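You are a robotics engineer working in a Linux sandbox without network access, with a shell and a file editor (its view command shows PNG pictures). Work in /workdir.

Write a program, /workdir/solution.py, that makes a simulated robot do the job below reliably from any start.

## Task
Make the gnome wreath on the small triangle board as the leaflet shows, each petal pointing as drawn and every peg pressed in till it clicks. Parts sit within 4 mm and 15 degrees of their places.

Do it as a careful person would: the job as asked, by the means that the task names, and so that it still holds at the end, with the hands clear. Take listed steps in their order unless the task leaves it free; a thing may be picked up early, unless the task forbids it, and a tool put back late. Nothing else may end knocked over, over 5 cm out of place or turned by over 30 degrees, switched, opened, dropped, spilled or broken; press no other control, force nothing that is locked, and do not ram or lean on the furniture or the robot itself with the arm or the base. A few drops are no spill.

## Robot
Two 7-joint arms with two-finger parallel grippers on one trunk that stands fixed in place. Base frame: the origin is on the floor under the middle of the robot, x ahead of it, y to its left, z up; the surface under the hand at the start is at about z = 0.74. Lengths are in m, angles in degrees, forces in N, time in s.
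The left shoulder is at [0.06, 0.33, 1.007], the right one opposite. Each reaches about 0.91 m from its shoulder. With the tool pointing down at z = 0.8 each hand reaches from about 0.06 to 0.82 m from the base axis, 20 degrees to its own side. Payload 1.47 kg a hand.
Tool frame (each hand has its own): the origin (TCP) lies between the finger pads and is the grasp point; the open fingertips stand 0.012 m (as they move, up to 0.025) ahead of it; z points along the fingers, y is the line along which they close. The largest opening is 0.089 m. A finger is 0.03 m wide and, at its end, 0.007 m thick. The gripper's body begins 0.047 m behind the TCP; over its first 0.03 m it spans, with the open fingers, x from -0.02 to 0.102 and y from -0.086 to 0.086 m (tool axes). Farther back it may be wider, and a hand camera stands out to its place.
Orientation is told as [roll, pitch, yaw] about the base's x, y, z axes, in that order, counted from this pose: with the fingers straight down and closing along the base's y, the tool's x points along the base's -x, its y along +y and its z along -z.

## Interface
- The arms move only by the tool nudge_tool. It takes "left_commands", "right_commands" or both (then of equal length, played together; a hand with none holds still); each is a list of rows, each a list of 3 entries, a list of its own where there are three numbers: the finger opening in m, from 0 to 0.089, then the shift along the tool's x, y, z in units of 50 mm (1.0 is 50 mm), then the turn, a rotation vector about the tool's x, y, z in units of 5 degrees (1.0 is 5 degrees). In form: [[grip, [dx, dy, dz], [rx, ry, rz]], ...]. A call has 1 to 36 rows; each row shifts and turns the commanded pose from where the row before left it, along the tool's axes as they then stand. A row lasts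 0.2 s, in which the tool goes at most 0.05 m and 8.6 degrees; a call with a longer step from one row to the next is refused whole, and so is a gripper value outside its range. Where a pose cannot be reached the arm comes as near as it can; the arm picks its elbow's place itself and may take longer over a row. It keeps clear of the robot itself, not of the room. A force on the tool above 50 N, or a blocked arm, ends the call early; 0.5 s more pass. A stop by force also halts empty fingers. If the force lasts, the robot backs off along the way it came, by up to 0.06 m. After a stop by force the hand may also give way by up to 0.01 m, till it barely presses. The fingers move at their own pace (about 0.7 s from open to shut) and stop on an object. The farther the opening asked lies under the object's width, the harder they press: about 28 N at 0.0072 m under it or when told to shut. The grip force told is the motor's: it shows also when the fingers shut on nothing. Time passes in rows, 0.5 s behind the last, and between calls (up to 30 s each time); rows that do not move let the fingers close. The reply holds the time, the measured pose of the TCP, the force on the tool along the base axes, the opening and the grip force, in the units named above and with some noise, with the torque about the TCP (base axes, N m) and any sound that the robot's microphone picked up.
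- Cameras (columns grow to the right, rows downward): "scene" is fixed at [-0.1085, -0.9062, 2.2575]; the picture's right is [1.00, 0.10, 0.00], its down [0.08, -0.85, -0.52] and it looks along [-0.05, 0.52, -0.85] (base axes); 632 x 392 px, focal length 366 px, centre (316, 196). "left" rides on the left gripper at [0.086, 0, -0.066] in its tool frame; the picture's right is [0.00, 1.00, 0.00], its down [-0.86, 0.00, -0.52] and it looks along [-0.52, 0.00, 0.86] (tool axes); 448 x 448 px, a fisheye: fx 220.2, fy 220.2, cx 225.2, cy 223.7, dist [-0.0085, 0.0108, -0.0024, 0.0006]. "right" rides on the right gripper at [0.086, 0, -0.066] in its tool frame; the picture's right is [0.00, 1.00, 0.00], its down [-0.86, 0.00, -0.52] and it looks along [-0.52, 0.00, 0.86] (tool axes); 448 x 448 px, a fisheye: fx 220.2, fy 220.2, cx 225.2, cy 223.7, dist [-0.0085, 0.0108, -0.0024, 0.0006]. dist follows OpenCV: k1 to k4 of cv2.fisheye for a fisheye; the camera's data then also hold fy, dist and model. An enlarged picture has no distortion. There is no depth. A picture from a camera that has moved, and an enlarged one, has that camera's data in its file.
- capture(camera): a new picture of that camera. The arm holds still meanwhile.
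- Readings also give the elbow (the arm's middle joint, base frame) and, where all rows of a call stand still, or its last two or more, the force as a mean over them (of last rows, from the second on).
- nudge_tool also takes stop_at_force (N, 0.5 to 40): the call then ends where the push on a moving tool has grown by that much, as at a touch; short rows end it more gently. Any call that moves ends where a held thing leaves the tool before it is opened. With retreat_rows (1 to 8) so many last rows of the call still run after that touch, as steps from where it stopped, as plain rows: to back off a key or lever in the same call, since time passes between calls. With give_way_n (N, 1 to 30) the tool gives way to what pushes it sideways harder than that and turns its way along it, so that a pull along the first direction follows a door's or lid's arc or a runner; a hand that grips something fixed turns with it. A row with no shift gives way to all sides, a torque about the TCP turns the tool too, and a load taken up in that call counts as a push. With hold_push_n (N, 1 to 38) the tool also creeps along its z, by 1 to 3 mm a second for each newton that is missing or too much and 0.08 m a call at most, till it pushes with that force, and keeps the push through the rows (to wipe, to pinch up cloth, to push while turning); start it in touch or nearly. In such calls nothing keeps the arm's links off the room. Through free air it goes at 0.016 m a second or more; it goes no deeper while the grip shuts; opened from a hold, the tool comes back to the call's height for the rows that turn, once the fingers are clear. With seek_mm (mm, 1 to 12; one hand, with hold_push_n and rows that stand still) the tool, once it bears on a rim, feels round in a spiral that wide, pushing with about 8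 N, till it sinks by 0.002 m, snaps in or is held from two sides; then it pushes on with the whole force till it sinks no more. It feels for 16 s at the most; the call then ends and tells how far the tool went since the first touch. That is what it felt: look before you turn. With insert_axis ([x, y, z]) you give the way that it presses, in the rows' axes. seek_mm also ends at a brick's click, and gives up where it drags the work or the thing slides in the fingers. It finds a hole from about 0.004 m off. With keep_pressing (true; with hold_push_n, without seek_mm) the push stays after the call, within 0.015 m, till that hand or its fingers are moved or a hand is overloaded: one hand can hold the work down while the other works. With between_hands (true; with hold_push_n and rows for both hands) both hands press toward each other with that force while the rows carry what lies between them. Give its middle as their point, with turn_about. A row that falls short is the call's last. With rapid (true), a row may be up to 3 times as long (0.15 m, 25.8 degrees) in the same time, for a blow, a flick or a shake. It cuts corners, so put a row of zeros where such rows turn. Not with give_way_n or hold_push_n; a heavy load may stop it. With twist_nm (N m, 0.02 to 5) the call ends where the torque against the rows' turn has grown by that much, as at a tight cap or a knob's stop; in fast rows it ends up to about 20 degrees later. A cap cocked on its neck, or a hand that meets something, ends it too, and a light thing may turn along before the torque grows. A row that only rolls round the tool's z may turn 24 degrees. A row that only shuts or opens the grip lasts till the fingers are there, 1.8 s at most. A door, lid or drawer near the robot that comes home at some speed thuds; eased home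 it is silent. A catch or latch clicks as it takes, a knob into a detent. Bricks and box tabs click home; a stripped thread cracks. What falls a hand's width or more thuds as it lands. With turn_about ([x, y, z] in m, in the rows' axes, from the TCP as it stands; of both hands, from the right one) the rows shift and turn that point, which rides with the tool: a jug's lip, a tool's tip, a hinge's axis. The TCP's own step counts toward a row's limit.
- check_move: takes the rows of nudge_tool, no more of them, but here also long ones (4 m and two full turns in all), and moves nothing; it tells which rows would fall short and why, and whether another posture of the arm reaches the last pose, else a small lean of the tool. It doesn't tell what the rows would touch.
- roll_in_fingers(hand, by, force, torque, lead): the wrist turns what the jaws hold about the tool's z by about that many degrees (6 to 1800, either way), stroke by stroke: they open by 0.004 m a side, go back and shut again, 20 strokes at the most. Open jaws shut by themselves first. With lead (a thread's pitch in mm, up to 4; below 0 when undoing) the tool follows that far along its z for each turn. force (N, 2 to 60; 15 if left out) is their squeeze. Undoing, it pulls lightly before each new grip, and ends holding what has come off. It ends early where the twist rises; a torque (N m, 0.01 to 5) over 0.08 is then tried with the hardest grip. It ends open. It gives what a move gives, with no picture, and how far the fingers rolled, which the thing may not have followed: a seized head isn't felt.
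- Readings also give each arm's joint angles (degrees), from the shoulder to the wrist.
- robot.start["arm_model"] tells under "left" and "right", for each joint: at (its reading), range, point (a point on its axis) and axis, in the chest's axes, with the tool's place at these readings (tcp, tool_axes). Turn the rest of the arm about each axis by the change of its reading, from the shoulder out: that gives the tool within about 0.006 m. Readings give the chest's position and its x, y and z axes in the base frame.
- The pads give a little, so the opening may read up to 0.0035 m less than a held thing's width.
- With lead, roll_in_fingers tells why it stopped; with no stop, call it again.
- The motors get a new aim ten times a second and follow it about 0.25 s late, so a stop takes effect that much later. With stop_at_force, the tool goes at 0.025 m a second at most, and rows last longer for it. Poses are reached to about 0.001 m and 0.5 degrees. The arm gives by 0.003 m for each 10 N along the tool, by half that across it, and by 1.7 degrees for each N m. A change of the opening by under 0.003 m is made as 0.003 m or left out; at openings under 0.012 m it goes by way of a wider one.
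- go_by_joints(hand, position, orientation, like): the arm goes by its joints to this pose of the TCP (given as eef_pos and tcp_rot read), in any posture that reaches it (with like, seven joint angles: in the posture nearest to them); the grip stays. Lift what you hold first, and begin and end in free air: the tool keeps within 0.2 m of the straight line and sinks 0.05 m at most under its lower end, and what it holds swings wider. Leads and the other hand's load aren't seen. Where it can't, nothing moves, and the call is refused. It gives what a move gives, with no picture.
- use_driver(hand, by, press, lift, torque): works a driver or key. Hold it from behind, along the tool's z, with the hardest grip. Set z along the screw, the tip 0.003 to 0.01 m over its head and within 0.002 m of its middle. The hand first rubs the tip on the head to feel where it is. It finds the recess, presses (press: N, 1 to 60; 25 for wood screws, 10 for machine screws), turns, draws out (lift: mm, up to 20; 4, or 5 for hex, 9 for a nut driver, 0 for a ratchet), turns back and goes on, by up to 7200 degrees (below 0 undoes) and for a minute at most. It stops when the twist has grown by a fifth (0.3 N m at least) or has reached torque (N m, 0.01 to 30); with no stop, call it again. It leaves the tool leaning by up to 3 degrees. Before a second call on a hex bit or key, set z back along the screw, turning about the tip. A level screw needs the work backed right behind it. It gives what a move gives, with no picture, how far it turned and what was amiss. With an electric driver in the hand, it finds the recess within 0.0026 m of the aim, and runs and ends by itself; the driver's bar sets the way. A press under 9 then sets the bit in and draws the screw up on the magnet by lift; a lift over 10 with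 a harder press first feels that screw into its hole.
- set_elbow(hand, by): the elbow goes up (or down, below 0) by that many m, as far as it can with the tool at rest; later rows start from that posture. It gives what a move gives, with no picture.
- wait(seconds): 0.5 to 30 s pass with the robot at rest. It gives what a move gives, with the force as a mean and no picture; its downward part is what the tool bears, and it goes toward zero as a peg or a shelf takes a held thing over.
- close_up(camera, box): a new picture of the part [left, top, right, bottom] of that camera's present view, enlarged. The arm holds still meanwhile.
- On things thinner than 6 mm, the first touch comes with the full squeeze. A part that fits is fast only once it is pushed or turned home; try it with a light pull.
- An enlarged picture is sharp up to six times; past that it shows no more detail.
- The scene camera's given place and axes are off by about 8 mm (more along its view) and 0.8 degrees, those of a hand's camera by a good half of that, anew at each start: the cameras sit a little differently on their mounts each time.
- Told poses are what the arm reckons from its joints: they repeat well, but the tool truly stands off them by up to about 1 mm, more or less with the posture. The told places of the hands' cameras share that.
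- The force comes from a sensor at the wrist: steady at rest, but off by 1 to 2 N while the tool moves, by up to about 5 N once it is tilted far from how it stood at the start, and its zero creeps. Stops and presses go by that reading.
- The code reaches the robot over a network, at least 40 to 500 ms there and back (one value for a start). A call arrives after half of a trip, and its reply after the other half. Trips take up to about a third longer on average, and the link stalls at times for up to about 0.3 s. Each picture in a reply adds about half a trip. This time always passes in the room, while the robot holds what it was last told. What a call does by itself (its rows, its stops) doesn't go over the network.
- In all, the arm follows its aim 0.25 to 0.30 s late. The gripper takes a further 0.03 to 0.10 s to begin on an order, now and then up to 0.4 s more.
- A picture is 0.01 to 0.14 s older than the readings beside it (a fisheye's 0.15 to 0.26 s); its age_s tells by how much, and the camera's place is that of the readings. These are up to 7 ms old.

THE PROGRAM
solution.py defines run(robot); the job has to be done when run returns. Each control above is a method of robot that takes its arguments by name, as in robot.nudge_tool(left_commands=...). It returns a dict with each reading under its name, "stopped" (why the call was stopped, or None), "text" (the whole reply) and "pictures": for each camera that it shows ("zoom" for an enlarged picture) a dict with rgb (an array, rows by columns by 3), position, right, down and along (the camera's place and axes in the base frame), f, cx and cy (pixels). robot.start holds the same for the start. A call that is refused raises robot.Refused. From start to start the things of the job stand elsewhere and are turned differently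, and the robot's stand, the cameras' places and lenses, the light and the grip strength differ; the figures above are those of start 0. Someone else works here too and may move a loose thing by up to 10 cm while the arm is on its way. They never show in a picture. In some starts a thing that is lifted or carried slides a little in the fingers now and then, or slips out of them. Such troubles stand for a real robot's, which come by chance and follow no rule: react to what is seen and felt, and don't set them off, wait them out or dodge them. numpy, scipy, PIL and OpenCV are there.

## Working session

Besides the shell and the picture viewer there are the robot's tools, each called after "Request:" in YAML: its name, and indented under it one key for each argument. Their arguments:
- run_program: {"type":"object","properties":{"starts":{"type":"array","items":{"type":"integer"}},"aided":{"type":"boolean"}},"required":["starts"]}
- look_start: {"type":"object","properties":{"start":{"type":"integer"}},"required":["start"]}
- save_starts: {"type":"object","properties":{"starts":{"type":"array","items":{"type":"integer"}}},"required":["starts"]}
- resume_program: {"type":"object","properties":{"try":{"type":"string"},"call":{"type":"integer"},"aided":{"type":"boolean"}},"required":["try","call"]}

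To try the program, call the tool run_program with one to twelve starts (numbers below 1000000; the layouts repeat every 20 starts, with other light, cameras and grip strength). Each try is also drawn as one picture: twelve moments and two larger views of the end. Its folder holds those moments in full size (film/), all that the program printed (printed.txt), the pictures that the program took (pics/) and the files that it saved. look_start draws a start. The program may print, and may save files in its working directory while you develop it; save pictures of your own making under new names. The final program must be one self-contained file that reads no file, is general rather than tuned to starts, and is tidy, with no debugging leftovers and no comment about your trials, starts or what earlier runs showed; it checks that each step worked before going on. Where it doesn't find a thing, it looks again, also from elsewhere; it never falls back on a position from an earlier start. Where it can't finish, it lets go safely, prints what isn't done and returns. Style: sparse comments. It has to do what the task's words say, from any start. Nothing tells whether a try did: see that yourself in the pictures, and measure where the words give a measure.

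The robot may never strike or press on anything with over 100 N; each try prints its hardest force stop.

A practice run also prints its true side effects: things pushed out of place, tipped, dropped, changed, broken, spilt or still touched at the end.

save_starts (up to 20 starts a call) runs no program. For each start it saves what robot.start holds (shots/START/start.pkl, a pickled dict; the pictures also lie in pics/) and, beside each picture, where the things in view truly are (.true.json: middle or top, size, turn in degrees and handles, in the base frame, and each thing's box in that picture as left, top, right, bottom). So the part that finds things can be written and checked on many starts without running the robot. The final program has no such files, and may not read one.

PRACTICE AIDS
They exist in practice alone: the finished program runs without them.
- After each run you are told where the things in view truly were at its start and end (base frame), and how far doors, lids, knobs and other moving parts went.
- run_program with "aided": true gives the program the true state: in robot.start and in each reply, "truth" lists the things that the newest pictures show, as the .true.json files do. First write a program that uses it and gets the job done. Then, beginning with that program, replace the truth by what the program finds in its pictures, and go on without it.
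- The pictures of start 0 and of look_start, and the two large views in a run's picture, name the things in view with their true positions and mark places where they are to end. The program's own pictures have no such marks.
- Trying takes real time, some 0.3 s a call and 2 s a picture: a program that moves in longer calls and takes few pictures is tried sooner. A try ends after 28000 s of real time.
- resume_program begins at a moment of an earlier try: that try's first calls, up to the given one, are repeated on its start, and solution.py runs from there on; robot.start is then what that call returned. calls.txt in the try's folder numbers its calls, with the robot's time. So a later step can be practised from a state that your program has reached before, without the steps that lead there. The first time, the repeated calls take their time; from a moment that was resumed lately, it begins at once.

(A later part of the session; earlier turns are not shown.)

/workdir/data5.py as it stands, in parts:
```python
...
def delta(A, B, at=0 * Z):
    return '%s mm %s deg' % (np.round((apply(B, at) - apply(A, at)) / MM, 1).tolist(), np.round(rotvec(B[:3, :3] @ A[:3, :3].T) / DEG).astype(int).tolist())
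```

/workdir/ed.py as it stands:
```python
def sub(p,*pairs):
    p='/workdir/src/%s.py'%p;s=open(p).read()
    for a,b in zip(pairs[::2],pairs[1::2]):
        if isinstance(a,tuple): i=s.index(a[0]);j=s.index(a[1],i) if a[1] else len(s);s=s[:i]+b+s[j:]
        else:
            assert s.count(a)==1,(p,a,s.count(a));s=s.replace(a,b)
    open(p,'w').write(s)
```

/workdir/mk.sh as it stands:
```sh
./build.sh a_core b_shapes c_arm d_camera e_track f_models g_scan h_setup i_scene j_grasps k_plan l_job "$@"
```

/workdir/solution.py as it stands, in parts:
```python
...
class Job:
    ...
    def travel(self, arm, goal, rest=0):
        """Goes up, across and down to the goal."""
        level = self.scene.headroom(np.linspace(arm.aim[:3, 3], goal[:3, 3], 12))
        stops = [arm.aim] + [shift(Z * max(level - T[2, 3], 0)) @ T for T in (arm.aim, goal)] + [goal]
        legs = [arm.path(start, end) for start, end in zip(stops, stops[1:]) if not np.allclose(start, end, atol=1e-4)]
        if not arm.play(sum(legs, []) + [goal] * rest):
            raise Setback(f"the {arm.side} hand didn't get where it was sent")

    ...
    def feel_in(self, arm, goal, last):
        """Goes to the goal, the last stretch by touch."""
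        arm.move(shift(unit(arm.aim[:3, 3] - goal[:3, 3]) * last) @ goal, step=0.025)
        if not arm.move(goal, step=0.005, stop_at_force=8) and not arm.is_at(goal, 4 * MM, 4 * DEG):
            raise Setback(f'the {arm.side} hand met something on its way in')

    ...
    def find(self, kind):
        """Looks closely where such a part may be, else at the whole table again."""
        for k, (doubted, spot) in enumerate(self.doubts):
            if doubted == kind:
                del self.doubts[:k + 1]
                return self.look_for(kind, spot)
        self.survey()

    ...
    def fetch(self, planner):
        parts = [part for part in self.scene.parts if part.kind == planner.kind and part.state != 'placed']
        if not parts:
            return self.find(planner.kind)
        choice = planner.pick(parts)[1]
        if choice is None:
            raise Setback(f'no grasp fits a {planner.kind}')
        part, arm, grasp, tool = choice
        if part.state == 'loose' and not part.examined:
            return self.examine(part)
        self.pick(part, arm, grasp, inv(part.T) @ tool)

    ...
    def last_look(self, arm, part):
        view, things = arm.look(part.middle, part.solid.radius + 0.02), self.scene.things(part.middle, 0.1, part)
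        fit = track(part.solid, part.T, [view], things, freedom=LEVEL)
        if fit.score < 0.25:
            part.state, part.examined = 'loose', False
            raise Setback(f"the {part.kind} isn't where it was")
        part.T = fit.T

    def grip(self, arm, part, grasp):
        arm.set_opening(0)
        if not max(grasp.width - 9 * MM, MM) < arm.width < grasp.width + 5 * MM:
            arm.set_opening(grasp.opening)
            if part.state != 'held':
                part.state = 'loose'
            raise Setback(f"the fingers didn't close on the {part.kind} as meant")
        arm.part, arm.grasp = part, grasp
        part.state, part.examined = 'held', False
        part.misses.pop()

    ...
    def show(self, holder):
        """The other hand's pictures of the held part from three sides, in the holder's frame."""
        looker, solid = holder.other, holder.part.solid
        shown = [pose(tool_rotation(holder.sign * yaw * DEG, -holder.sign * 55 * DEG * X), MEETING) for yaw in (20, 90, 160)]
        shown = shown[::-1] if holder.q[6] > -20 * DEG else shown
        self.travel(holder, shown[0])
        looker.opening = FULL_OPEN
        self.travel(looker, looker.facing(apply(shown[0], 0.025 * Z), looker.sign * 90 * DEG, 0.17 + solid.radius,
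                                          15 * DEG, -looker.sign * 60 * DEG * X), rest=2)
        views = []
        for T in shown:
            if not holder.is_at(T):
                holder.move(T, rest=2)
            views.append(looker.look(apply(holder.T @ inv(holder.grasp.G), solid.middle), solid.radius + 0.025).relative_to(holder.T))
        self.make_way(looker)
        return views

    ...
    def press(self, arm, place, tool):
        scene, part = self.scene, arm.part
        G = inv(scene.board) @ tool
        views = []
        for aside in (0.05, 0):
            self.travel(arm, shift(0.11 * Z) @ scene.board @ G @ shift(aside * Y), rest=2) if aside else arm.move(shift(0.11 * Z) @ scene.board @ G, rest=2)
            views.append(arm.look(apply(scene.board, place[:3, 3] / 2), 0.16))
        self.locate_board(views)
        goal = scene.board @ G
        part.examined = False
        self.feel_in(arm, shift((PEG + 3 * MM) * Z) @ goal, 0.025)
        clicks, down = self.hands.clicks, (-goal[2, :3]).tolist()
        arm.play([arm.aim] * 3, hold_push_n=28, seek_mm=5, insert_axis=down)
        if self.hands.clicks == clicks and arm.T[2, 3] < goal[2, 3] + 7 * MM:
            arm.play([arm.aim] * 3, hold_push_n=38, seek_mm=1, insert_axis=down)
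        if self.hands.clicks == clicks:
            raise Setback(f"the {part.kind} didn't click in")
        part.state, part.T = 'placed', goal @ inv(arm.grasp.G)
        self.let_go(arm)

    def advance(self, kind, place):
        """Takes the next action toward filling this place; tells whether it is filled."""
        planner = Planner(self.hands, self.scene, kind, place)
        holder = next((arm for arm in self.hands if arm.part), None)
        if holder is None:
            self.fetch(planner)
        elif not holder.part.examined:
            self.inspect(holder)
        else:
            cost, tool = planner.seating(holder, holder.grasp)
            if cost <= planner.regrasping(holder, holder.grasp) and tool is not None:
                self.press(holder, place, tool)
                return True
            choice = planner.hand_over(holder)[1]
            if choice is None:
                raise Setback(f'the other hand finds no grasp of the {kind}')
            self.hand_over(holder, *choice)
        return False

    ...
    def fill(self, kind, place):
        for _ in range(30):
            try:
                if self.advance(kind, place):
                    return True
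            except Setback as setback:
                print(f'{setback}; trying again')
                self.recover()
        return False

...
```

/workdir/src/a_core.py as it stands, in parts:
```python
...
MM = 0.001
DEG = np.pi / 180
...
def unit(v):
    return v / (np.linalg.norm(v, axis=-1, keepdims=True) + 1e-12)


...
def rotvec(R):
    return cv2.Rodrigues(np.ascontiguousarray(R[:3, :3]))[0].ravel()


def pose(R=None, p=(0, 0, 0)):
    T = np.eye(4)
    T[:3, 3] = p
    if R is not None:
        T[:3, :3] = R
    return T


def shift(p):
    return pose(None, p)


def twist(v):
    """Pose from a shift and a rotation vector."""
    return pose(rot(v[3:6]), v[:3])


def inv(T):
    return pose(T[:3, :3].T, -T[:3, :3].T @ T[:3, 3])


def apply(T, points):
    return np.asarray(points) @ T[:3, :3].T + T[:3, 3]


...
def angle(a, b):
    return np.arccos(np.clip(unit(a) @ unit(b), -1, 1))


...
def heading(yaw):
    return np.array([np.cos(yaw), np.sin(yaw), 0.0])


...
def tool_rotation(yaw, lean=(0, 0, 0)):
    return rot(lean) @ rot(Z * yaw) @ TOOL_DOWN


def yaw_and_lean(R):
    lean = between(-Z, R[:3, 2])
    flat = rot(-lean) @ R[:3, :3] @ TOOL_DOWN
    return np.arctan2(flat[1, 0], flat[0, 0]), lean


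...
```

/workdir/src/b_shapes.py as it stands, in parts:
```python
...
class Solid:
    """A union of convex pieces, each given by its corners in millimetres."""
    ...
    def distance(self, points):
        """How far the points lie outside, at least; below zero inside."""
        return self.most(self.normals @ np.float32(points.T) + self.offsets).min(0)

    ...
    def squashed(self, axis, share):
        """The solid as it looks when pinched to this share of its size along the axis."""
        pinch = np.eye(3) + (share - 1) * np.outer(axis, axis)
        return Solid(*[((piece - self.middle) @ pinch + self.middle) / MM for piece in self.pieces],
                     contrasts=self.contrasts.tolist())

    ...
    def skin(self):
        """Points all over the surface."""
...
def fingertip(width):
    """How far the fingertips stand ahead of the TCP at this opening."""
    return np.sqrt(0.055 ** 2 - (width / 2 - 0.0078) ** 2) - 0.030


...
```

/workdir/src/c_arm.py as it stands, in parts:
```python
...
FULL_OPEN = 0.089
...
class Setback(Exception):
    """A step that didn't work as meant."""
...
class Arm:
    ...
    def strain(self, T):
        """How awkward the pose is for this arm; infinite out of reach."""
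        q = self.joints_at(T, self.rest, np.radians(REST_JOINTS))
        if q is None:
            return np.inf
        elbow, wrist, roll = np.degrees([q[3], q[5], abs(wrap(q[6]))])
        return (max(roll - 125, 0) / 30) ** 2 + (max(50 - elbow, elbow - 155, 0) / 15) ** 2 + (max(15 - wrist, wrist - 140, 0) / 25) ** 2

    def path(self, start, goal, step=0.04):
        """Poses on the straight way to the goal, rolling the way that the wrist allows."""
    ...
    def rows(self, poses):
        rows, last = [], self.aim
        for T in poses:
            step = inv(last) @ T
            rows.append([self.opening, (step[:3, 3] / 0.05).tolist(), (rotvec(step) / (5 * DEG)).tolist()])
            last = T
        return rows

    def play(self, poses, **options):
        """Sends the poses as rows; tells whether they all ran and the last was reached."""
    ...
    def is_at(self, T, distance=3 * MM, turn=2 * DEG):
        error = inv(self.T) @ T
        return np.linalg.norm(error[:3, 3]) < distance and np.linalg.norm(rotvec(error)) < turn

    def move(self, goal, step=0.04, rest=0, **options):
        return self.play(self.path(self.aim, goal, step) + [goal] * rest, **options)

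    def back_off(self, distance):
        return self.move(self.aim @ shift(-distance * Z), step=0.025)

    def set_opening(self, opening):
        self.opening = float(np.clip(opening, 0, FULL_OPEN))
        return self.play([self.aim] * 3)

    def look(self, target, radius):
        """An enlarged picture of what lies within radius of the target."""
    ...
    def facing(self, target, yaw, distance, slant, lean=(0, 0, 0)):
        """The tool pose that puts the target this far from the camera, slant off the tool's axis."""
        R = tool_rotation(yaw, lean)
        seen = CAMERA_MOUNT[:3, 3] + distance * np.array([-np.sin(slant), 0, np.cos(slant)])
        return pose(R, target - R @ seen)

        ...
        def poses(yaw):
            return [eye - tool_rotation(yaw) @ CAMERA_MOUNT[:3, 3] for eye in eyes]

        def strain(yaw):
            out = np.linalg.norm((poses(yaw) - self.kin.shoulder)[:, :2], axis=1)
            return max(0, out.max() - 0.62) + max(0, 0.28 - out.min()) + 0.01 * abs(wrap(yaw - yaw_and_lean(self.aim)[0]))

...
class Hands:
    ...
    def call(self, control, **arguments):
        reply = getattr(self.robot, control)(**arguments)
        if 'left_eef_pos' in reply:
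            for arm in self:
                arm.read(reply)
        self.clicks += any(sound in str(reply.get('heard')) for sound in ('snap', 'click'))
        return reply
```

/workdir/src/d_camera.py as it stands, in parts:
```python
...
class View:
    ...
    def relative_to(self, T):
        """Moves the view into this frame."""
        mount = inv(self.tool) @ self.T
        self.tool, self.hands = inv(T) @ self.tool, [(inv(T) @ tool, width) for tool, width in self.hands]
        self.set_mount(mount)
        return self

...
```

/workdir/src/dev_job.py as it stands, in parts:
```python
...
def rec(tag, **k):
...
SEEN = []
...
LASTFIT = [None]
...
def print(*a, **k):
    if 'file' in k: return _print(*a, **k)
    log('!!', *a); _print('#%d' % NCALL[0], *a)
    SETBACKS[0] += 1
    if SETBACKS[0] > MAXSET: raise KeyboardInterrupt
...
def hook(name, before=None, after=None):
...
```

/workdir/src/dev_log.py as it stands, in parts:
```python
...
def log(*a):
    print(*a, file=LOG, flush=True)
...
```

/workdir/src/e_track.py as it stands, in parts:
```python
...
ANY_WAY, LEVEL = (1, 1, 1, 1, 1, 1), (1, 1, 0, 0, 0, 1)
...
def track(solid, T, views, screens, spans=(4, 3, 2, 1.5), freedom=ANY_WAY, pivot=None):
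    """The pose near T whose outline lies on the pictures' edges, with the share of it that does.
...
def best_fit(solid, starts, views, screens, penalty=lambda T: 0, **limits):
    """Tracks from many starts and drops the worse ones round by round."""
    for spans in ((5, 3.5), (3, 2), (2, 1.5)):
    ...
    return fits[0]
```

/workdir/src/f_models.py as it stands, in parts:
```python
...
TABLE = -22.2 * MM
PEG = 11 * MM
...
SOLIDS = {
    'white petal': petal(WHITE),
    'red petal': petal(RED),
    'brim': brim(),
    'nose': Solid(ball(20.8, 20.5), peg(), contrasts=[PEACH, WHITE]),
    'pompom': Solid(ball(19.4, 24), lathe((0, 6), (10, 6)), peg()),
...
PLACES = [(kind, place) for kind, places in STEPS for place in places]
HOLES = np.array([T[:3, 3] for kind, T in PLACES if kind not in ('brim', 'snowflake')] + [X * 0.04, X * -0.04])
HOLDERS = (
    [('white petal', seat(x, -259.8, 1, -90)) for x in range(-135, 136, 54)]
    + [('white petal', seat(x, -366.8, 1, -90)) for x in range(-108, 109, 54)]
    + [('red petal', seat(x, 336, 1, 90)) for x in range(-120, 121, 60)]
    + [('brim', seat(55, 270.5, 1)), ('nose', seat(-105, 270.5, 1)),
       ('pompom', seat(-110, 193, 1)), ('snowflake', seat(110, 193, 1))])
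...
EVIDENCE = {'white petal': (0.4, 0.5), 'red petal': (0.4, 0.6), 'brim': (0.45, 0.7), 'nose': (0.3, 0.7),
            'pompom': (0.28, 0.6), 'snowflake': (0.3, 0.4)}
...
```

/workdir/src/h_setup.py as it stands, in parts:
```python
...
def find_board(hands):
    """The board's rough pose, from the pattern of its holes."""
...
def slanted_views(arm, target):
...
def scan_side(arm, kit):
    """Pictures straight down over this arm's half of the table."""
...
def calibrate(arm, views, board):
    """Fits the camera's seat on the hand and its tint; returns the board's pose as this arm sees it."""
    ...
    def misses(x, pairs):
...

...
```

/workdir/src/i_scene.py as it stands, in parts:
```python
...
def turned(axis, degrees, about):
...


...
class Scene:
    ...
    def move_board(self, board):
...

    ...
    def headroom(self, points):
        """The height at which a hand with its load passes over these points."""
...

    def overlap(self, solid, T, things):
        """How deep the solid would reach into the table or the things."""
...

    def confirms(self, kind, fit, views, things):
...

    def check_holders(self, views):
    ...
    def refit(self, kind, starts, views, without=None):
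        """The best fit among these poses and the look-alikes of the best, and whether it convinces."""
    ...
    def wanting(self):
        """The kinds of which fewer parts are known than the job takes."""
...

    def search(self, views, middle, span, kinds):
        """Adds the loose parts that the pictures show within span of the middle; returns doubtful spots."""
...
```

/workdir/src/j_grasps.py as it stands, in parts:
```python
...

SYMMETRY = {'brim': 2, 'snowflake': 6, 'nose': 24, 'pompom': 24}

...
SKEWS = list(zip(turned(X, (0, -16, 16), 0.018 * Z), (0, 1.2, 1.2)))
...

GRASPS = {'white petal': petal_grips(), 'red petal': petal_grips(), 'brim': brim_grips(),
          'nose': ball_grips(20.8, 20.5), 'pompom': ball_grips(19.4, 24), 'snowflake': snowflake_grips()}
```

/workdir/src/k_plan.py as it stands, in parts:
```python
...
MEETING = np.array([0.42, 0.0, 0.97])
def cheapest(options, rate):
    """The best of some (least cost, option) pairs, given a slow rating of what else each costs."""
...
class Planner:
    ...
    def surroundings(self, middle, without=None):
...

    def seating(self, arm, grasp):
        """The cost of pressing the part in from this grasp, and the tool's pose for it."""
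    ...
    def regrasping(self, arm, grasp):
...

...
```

```bash
cd /workdir && python - <<'EOF'
from ed import sub
sub('c_arm',
("    def play(self, poses, **options):","    def is_at(self"),
'''    def play(self, poses, **options):
        """Sends the poses as rows; tells whether they all ran without a stop."""
        for batch in (poses[k:k + 36] for k in range(0, len(poses), 36)):
            reply = self.hands.call('nudge_tool', **{self.side + '_commands': self.rows(batch)}, **options)
            # The rows are steps from the robot's own aim, which can only be guessed from the readings.
            upset = reply['stopped'] or 'out of reach' in reply['text'] or 'hold_push_n' in options
            self.aim = self.T if upset else blend(batch[-1], self.T, 0.4)
            if self.part and self.width < 0.5 * MM:
                raise Setback(f'the {self.part.kind} slipped out')
            if reply['stopped']:
                return False
        return True

''',
"    def park(self):","""    @property
    def is_twisted(self):
        return abs(self.q[2]) > 55 * DEG or self.q[1] < -50 * DEG

    def park(self):""",
"        if not self.is_at(self.rest):\n            self.move(self.rest)","        if not self.is_at(self.rest, 0.02):\n            self.move(self.rest)",
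"        self.clicks = 0\n","        self.clicks = self.pops = 0\n",
"        self.clicks += any(sound in str(reply.get('heard')) for sound in ('snap', 'click'))\n",
"""        heard = str(reply.get('heard'))
        self.clicks += heard.count('snap') + heard.count('click')
        self.pops += heard.count('pop')
""")
sub('a_core',"def between(a, b):","""def blend(A, B, share):
    step = inv(A) @ B
    return A @ twist(share * np.r_[step[:3, 3], rotvec(step)])


def between(a, b):""")
sub('f_models',"BOARD = Solid(","""HOLDER_HOLES = np.array([apply(T, X * x) for kind, T in HOLDERS for x in ((-0.04, 0.04) if kind == 'brim' else (0,))])

BOARD = Solid(""")
sub('i_scene',
"""Its state is 'racked', 'loose', 'held' or 'placed'.""","""Its state is 'racked', 'loose', 'held', 'dropped' or 'placed'.""",
"        self.examined, self.misses = False, []","        self.examined, self.misses = state == 'racked', []",
"if part is not without and part.state != 'held'","if part is not without and part.state not in ('held', 'dropped')",
"    def gap_to(self","""    def move_kit(self, offset):
        self.kit = shift(offset) @ self.kit
        for part in self.parts:
            if part.state == 'racked':
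                part.T = shift(offset) @ part.T

    def gap_to(self""",
("    def overlap(self","    def confirms("),
'''    def overlap(self, solid, T, things):
        """How deep the solid would reach into the table or the things, but for pegs in holes."""
        points = apply(T, solid.skin[::3])
        holes = np.vstack([apply(self.kit, HOLDER_HOLES), apply(self.board, HOLES)])
        points = points[cKDTree(holes[:, :2]).query(points[:, :2])[0] > 5 * MM]
        return max([self.table - points[:, 2].min()] + [-other.distance(apply(inv(U), points)).min() for other, U in things])

    def way_out(self, part):
        """The direction in which the part is best lifted, and whether it catches even so."""
        things = self.things(part.middle, 0.1, part)
        ways = [Z] + [unit(heading(yaw * DEG) + rise * Z) for rise in (1, 0.4) for yaw in range(0, 360, 45)]
        depths = []
        for way in ways:
            depths.append(max(self.overlap(part.solid, shift(way * far) @ part.T, things) for far in (0.015, 0.03, 0.045)))
            if depths[-1] < 2 * MM or part.state == 'racked':
                return way, False
        return ways[np.argmin(depths)], True

''')
sub('k_plan',
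"MEETING = np.array([0.42, 0.0, 0.97])","MEETING = np.array([0.42, 0.0, 0.97])\nHOVER = shift(0.1 * Z)",
"    def __init__(self, hands, scene, kind, place):\n        self.hands, self.scene, self.kind = hands, scene, kind",
"    def __init__(self, hands, scene, kind, place, failures):\n        self.hands, self.scene, self.kind, self.failures = hands, scene, kind, failures",
"            return cost + (arm.strain(tool) if cost < limit else 0), tool",
"            if cost < limit:\n                cost += max(arm.strain(tool), arm.strain(HOVER @ tool))\n            return cost + self.failures.count(arm) ** 2, tool",
"""                things = self.scene.things(part.middle, 0.1, part)
                snag = max(self.scene.overlap(part.solid, shift(Z * rise) @ part.T, things) for rise in (0.015, 0.03, 0.045))
                around[part] = self.surroundings(part.middle, part), 5.0 * (snag > 2 * MM)
""","""                way, catches = self.scene.way_out(part)
                around[part] = self.surroundings(part.middle, part), 5.0 * catches + 2 * (way[2] < 1)
""",
"    def meeting(self, giver",'''    def free_spot(self, arm):
        """An upright tool pose at the table's height, clear of all things and of the places to be filled."""
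        scene = self.scene
        things = [(BOARD, scene.board)] + scene.leaflet + [(part.solid, part.T) for part in scene.parts if part is not arm.part]
        things += [(SOLIDS[kind], scene.board @ place) for kind, place in PLACES]
        taken = cKDTree(np.vstack([scene.clutter] + [apply(T, solid.skin) for solid, T in things])[:, :2])
        spots = [(0.23, y) for y in np.arange(-0.45, 0.46, 0.03)] + [(x, y) for x in (-0.115, 0.115) for y in (0.07, 0.1, 0.13)]
        tools = [pose(tool_rotation(arm.sign * 90 * DEG), apply(scene.kit, [x, y, TABLE]) + 0.025 * Z) for x, y in spots]
        return cheapest([(100 * max(0.1 - taken.query(tool[:2, 3])[0], 0), tool) for tool in tools],
                        lambda tool, limit: (arm.strain(HOVER @ tool), tool))[1]

    def meeting(self, giver''')
EOF
cat > src/l_job.py <<'EOF'


# ---------------------------------------------------------------- the job

# What a part can do between the shut fingers: slide along them and turn about their closing line.
PINCHED = (1, 0.02, 1, 0.005, 1, 0.02)
PINCH = 0.018 * Z


def fit_in_hand(part, grasp, width, views):
    """The part's pose in the tool's frame, from pictures in that frame."""
    solid, expected = part.solid.squashed(grasp.G[:3, 1], np.clip(width / grasp.width, 0.7, 1)), inv(grasp.G)
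    slid = [turn @ expected for turn in turned(Y, (0, -5, 5, -11, 11, -18, 18), PINCH)]
    fit = best_fit(solid, slid, views, [], freedom=PINCHED, pivot=PINCH)
    if fit.score < 0.5 or part.kind in BALLS:
        chance = np.random.default_rng(0)
        upsets = chance.normal(0, [0.005, 0.001, 0.005, 0.15, 0.5, 0.3], (120, 6))
        starts = [fit.T] + [shift(PINCH) @ twist(upset) @ shift(-PINCH) @ expected for upset in upsets]
        other = best_fit(solid, starts, views, [])
        if other.merit > fit.merit + (0.5 if part.kind in BALLS else 0.2 * abs(fit.merit)):
            return other
    return fit


class Job:
    def __init__(self, robot):
        self.hands = Hands(robot)
        self.scene = None
        self.doubts = []
        self.failures = []
        self.to_fill = list(PLACES)

    # ---- moving about

    def travel(self, arm, goal, rest=0):
        """Goes up, across and down to the goal."""
        if arm.is_twisted and goal is not arm.rest:
            self.make_way(arm)
        level = self.scene.headroom(np.linspace(arm.aim[:3, 3], goal[:3, 3], 12)) + (0.05 if arm.part else 0)
        stops = [arm.aim] + [shift(Z * max(level - T[2, 3], 0)) @ T for T in (arm.aim, goal)] + [goal]
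        legs = [arm.path(start, end) for start, end in zip(stops, stops[1:]) if not np.allclose(start, end, atol=1e-4)]
        if not (arm.play(sum(legs, []) + [goal] * rest) and arm.is_at(goal, 0.025, 6 * DEG)):
            raise Setback(f"the {arm.side} hand didn't get where it was sent")

    def make_way(self, arm):
        if not arm.is_at(arm.rest, 0.02):
            self.travel(arm, arm.rest)
        arm.park()

    def feel_in(self, arm, goal, last):
        """Goes to the goal, the last stretch by touch."""
        arm.move(shift(unit(arm.aim[:3, 3] - goal[:3, 3]) * last) @ goal, step=0.025)
        arm.move(goal, step=0.005, stop_at_force=8)
        if not arm.is_at(goal, 4 * MM, 4 * DEG):
            raise Setback(f'the {arm.side} hand met something on its way in')

    # ---- finding things

    def get_bearings(self):
        board = find_board(self.hands)
        views, boards = [], []
        for arm in self.hands:
            arm.other.park()
            slanted, upright = slanted_views(arm, board[:3, 3]), scan_side(arm, board)
            boards.append(calibrate(arm, slanted + upright, board))
            views += upright
        self.scene = Scene(pose(boards[0][:3, :3], np.mean(boards, axis=0)[:3, 3]))
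        self.take_stock(views)

    def take_stock(self, views):
        scene = self.scene
        scene.parts = [part for part in scene.parts if part.state == 'placed']
        scene.check_holders(views)
        self.doubts = scene.search(views, apply(scene.kit, [0.07, 0, 0]), np.array([0.29, 0.56]), scene.wanting())

    def survey(self):
        views = []
        for arm in self.hands:
            self.make_way(arm.other)
            self.make_way(arm)
            views += scan_side(arm, self.scene.kit)
        self.take_stock(views)

    def circle(self, spot, radius):
        arm = self.hands.left if spot[1] > 0 else self.hands.right
        arm = arm.other if arm.part else arm
        self.make_way(arm.other)
        if arm.is_twisted:
            self.make_way(arm)
        level = self.scene.headroom(spot[None])
        arm.opening = FULL_OPEN
        self.travel(arm, arm.upright(np.r_[spot[:2], level], arm.sign * (290 if arm.q[6] > 0 else 10) * DEG))
        return arm.circle(spot, radius, level)

    def look_for(self, kind, spot, radius):
        """Searches round the spot; tells whether such a part was found."""
        known = len(self.scene.parts)
        self.doubts = self.scene.search(self.circle(spot, radius), spot, radius * np.ones(2), [kind])[:1] + self.doubts
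        return len(self.scene.parts) > known

    def find(self, kind):
        """Looks closely where such a part may be, else at the whole table again."""
        for k, (doubted, spot) in enumerate(self.doubts):
            if doubted == kind:
                del self.doubts[:k + 1]
                return self.look_for(kind, spot, 0.1)
        self.survey()

    def examine(self, part):
        """Looks at the part from all round, or for it if it is gone."""
        scene = self.scene
        if part.state != 'dropped':
            views = self.circle(part.middle, part.solid.radius + 0.03)
            fit, sure = scene.refit(part.kind, [part.T], views, part)
            if sure:
                change = inv(part.T) @ fit.T
                if np.linalg.norm(change[:3, 3]) > 5 * MM or angle(change[:3, 2], Z) > 10 * DEG:
                    part.state = 'loose'
                part.T, part.examined = fit.T, True
                return
        scene.parts.remove(part)
        if not self.look_for(part.kind, part.middle, 0.14) and part.state == 'dropped':
            self.survey()

    def locate_board(self, arm, place):
        """Finds the board anew, since it creeps over the tray."""
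        scene = self.scene
        view = arm.look(apply(scene.board, place[:3, 3] / 2), 0.16)
        screens = [(part.solid, arm.T @ inv(arm.grasp.G) if part is arm.part else part.T) for part in scene.parts]
        fit = track(BOARD, scene.board, [view], screens, (8, 5, 3, 2), LEVEL)
        scene.move_board(fit.T)

    # ---- handling parts

    def fetch(self, planner, parts):
        choice = planner.pick(parts)[1]
        if choice is None:
            raise Setback(f'no grasp fits a {planner.kind}')
        part, arm, grasp, tool = choice
        if part.examined:
            self.pick(part, arm, grasp, inv(part.T) @ tool)
        else:
            self.examine(part)

    def pick(self, part, arm, grasp, G):
        self.make_way(arm.other)
        part.misses.append(grasp.G)
        arm.opening = grasp.opening
        self.travel(arm, part.T @ G @ shift(-0.07 * Z), rest=2)
        part.examined = False
        self.last_look(arm, part)
        way = self.scene.way_out(part)[0]
        self.feel_in(arm, part.T @ G, 0.03)
        self.grip(arm, part, grasp, part.T @ G)
        for step in (0.025 * way, 0.025 * way):
            if not arm.move(shift(step) @ arm.aim, step=0.005, stop_at_force=12):
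                part.state, part.T = 'loose', arm.T @ inv(arm.grasp.G)
                part.misses.append(grasp.G)
                self.let_go(arm)
                raise Setback(f'the {part.kind} is caught on something')

    def last_look(self, arm, part):
        view, things = arm.look(part.middle, part.solid.radius + 0.02), self.scene.things(part.middle, 0.1, part)
        fit = track(part.solid, part.T, [view], things, freedom=LEVEL)
        if fit.score < EVIDENCE[part.kind][0] / len(part.misses) ** 0.5:
            raise Setback(f"the {part.kind} isn't where it was")
        part.T = fit.T

    def grip(self, arm, part, grasp, tool):
        arm.set_opening(0)
        if not max(0.3 * grasp.width - MM, 0.5 * MM) < arm.width < grasp.width + 5 * MM:
            arm.set_opening(grasp.opening)
            raise Setback(f"the fingers didn't close on the {part.kind} as meant")
        arm.part, arm.grasp = part, grasp._replace(G=grasp.G @ shift((inv(tool) @ arm.T)[:3, 3] * [1, 0, 1]))
        part.state, part.examined = 'held', False
        part.misses.pop()

    def let_go(self, arm):
        arm.part = None
        arm.set_opening(max(arm.width, arm.grasp.width) + 11 * MM)
        arm.back_off(0.06)

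    def set_down(self, arm, planner):
        part, tool = arm.part, planner.free_spot(arm)
        self.make_way(arm.other)
        self.travel(arm, shift(Z * 2 * part.solid.radius) @ tool)
        arm.move(tool, step=0.005, stop_at_force=4)
        part.state, part.T, part.examined = 'loose', arm.T @ inv(arm.grasp.G), False
        self.let_go(arm)

    def show(self, holder):
        """The other hand's pictures of the held part from three sides, in the holder's frame."""
        looker, solid = holder.other, holder.part.solid
        shown = [pose(tool_rotation(holder.sign * yaw * DEG, -holder.sign * 55 * DEG * X), MEETING) for yaw in (55, 115, 175)]
        if holder.is_twisted:
            self.make_way(holder)
        shown = shown[::-1] if holder.q[6] > -60 * DEG else shown
        self.travel(holder, shown[0])
        looker.opening = FULL_OPEN
        self.travel(looker, looker.facing(apply(shown[0], 0.025 * Z), looker.sign * 90 * DEG, 0.17 + solid.radius,
                                          15 * DEG, -looker.sign * 60 * DEG * X), rest=2)
        views = []
        for T in shown:
            if views:
                holder.move(T, rest=2)
            middle = apply(holder.T @ inv(holder.grasp.G), solid.middle)
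            views.append(looker.look(middle, solid.radius + 0.025).relative_to(holder.T))
        self.make_way(looker)
        return views

    def inspect(self, holder):
        """Measures how the part sits in the fingers; tells whether it was made out."""
        part = holder.part
        fit = fit_in_hand(part, holder.grasp, holder.width, self.show(holder))
        part.examined = fit.score > EVIDENCE[part.kind][0]
        if part.examined:
            holder.grasp = holder.grasp._replace(G=inv(fit.T))
        return part.examined

    def hand_over(self, giver, grasp, T):
        taker, part = giver.other, giver.part
        self.travel(giver, T @ giver.grasp.G, rest=1)
        tool = giver.T @ inv(giver.grasp.G) @ grasp.G
        part.misses.append(grasp.G)
        part.examined = False
        taker.opening = grasp.opening
        self.travel(taker, tool @ shift(-0.17 * Z))
        try:
            self.feel_in(taker, tool, 0.04)
            self.grip(taker, part, grasp, tool)
        except Setback:
            taker.back_off(0.17)
            self.make_way(taker)
            raise
        self.let_go(giver)
        giver.back_off(0.1)
        self.make_way(giver)

    def press(self, arm, place, tool):
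        """Presses the held part in at its place and lets go of it."""
        scene, hands, part = self.scene, self.hands, arm.part
        G = inv(scene.board) @ tool
        part.examined = False
        self.failures.append(arm)
        self.travel(arm, HOVER @ scene.board @ G, rest=2)
        self.locate_board(arm, place)
        goal = scene.board @ G
        self.feel_in(arm, shift((PEG + 3 * MM) * Z) @ goal, 0.025)
        caught, down = hands.clicks - hands.pops, (-goal[2, :3]).tolist()
        arm.play([arm.aim] * 3, hold_push_n=28, seek_mm=5, insert_axis=down)
        if hands.clicks - hands.pops <= caught and arm.T[2, 3] > goal[2, 3] + 7 * MM:
            raise Setback(f"the {part.kind} didn't find its hole")
        part.state, part.T = 'loose', goal @ inv(arm.grasp.G)
        self.let_go(arm)
        if hands.clicks - hands.pops <= caught:
            self.tamp(arm, part)
        if hands.clicks - hands.pops <= caught:
            raise Setback(f"the {part.kind} didn't click in")
        part.state = 'placed'

    def tamp(self, arm, part):
        """Pushes the part down with the shut fingers."""
        arm.set_opening(0)
        height = part.solid.pieces[-2 if part.kind == 'snowflake' else 0][:, 2].max() + fingertip(0)
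        for x in {'brim': (-0.04, 0.04), 'white petal': (-0.007,), 'red petal': (-0.007,)}.get(part.kind, (0,)):
            tool = pose(tool_rotation(yaw_and_lean(arm.aim)[0]), apply(part.T, [x, 0, height]))
            arm.move(shift(0.025 * Z) @ tool, step=0.025)
            arm.move(tool, step=0.005, stop_at_force=4)
            arm.play([arm.aim] * 5, hold_push_n=38)
            arm.back_off(0.025)

    # ---- the order of things

    def in_the_way(self, kind, place):
        return [part for part in self.scene.parts if part.state == 'loose' and len(part.misses) < 4
                and self.scene.gap_to(part, [(kind, place)]) < 0.012]

    def planner(self, kind, place=None):
        place = next(T for other, T in PLACES if other == kind) if place is None else place
        return Planner(self.hands, self.scene, kind, place, self.failures)

    def carry_on(self, holder, kind, place):
        """Takes the next action with a held part; tells whether the place is filled."""
        part = holder.part
        planner = self.planner(part.kind, place if part.kind == kind else None)
        if part.kind == kind and not self.in_the_way(kind, place) and (part.examined or self.inspect(holder)):
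            cost, tool = planner.seating(holder, holder.grasp)
            if tool is not None and cost <= planner.regrasping(holder, holder.grasp):
                self.press(holder, place, tool)
                return True
            choice = planner.hand_over(holder)[1]
            if choice is not None:
                self.hand_over(holder, *choice)
                return False
        self.set_down(holder, planner)
        return False

    def advance(self, kind, place):
        """Takes the next action toward filling this place; tells whether it is filled."""
        for arm in self.hands:
            if arm.part:
                return self.carry_on(arm, kind, place)
        dropped = [part for part in self.scene.parts if part.state == 'dropped']
        blocking = sorted(self.in_the_way(kind, place), key=lambda part: part.kind == kind)[:1]
        parts = blocking or [part for part in self.scene.parts if part.kind == kind and part.state != 'placed']
        if dropped:
            self.examine(dropped[0])
        elif parts:
            self.fetch(self.planner(parts[0].kind, place if parts[0].kind == kind else None), parts)
        else:
            self.find(kind)
        return False

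    def recover(self):
        """Notes what was dropped and gets the hands clear of the things."""
        for arm in self.hands:
            if arm.part and arm.width < 0.5 * MM:
                part, arm.part = arm.part, None
                spot = np.r_[arm.T[:2, 3], self.scene.table + 0.02]
                part.state, part.T = 'dropped', shift(spot - part.solid.middle)
        for arm in self.hands:
            if arm.T[2, 3] < self.scene.table + 0.14:
                arm.move(shift(0.05 * (Z if arm.part else -arm.aim[:3, 2])) @ arm.aim, step=0.01)

    def fill(self, kind, place):
        self.failures = []
        for _ in range(40):
            try:
                self.recover()
                if self.advance(kind, place):
                    return
            except Setback as setback:
                print(f'{setback}; trying again')
        raise Setback(f'too many tries at a {kind}')

    def build(self):
        self.get_bearings()
        for kind, places in STEPS:
            places = list(places)
            while places:
                place = places.pop(int(np.argmin([len(self.in_the_way(kind, place)) for place in places])))
                self.fill(kind, place)
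        for arm in self.hands:
            self.make_way(arm)


def run(robot):
    Job(robot).build()
EOF
python - <<'EOF'
from ed import sub
sub('j_grasps',"SYMMETRY = {","BALLS = ('nose', 'pompom')\nSYMMETRY = {")
sub('k_plan',"SKEWS if self.kind not in ('nose', 'pompom') else SKEWS[:1]","SKEWS[:1] if self.kind in BALLS else SKEWS")
sub('dev_job',("hook('adopt'","hook('hand_over'"),'''_fih = fit_in_hand
def fit_in_hand(part, grasp, width, views):
    fit = _fih(part, grasp, width, views)
    rec('inspect', views=views, kind=part.kind, grasp=grasp, fit=fit.T, width=width)
    log('INSPECT %.2f w%.1f' % (fit.score, width / MM), delta(inv(grasp.G), fit.T))
    return fit
hook('set_down', lambda j, arm, p: log('SETDOWN', arm.side, arm.part.kind))
hook('tamp', lambda j, arm, p: log('TAMP'))
''',
("hook('take_look'","hook('press'"),"""hook('locate_board', lambda j, *a: j.scene.board, lambda j, T, arm, place: (rec('board', views=SEEN[-1:], before=T, scene=j.scene, place=place, held=arm.T @ inv(arm.grasp.G)), log('BOARD %.2f' % LASTFIT[0].score, delta(T, j.scene.board))))
""")
EOF
cat > src/dev_special.py <<'EOF'


STEPS = [STEPS[2], STEPS[3], (STEPS[5][0], STEPS[5][1][:1]), (STEPS[6][0], STEPS[6][1][:2]), STEPS[7], STEPS[8]]
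EOF
./mk.sh dev_log dev_job dev_special && python -c "import solution" ; cat build.sh
```

```text
#!/bin/bash
# usage: build.sh part...   (names in src/ without .py)
cd /workdir/src; cat $(for n in "$@"; do echo $n.py; done) > ../solution.py; cd ..; python -m py_compile solution.py
```

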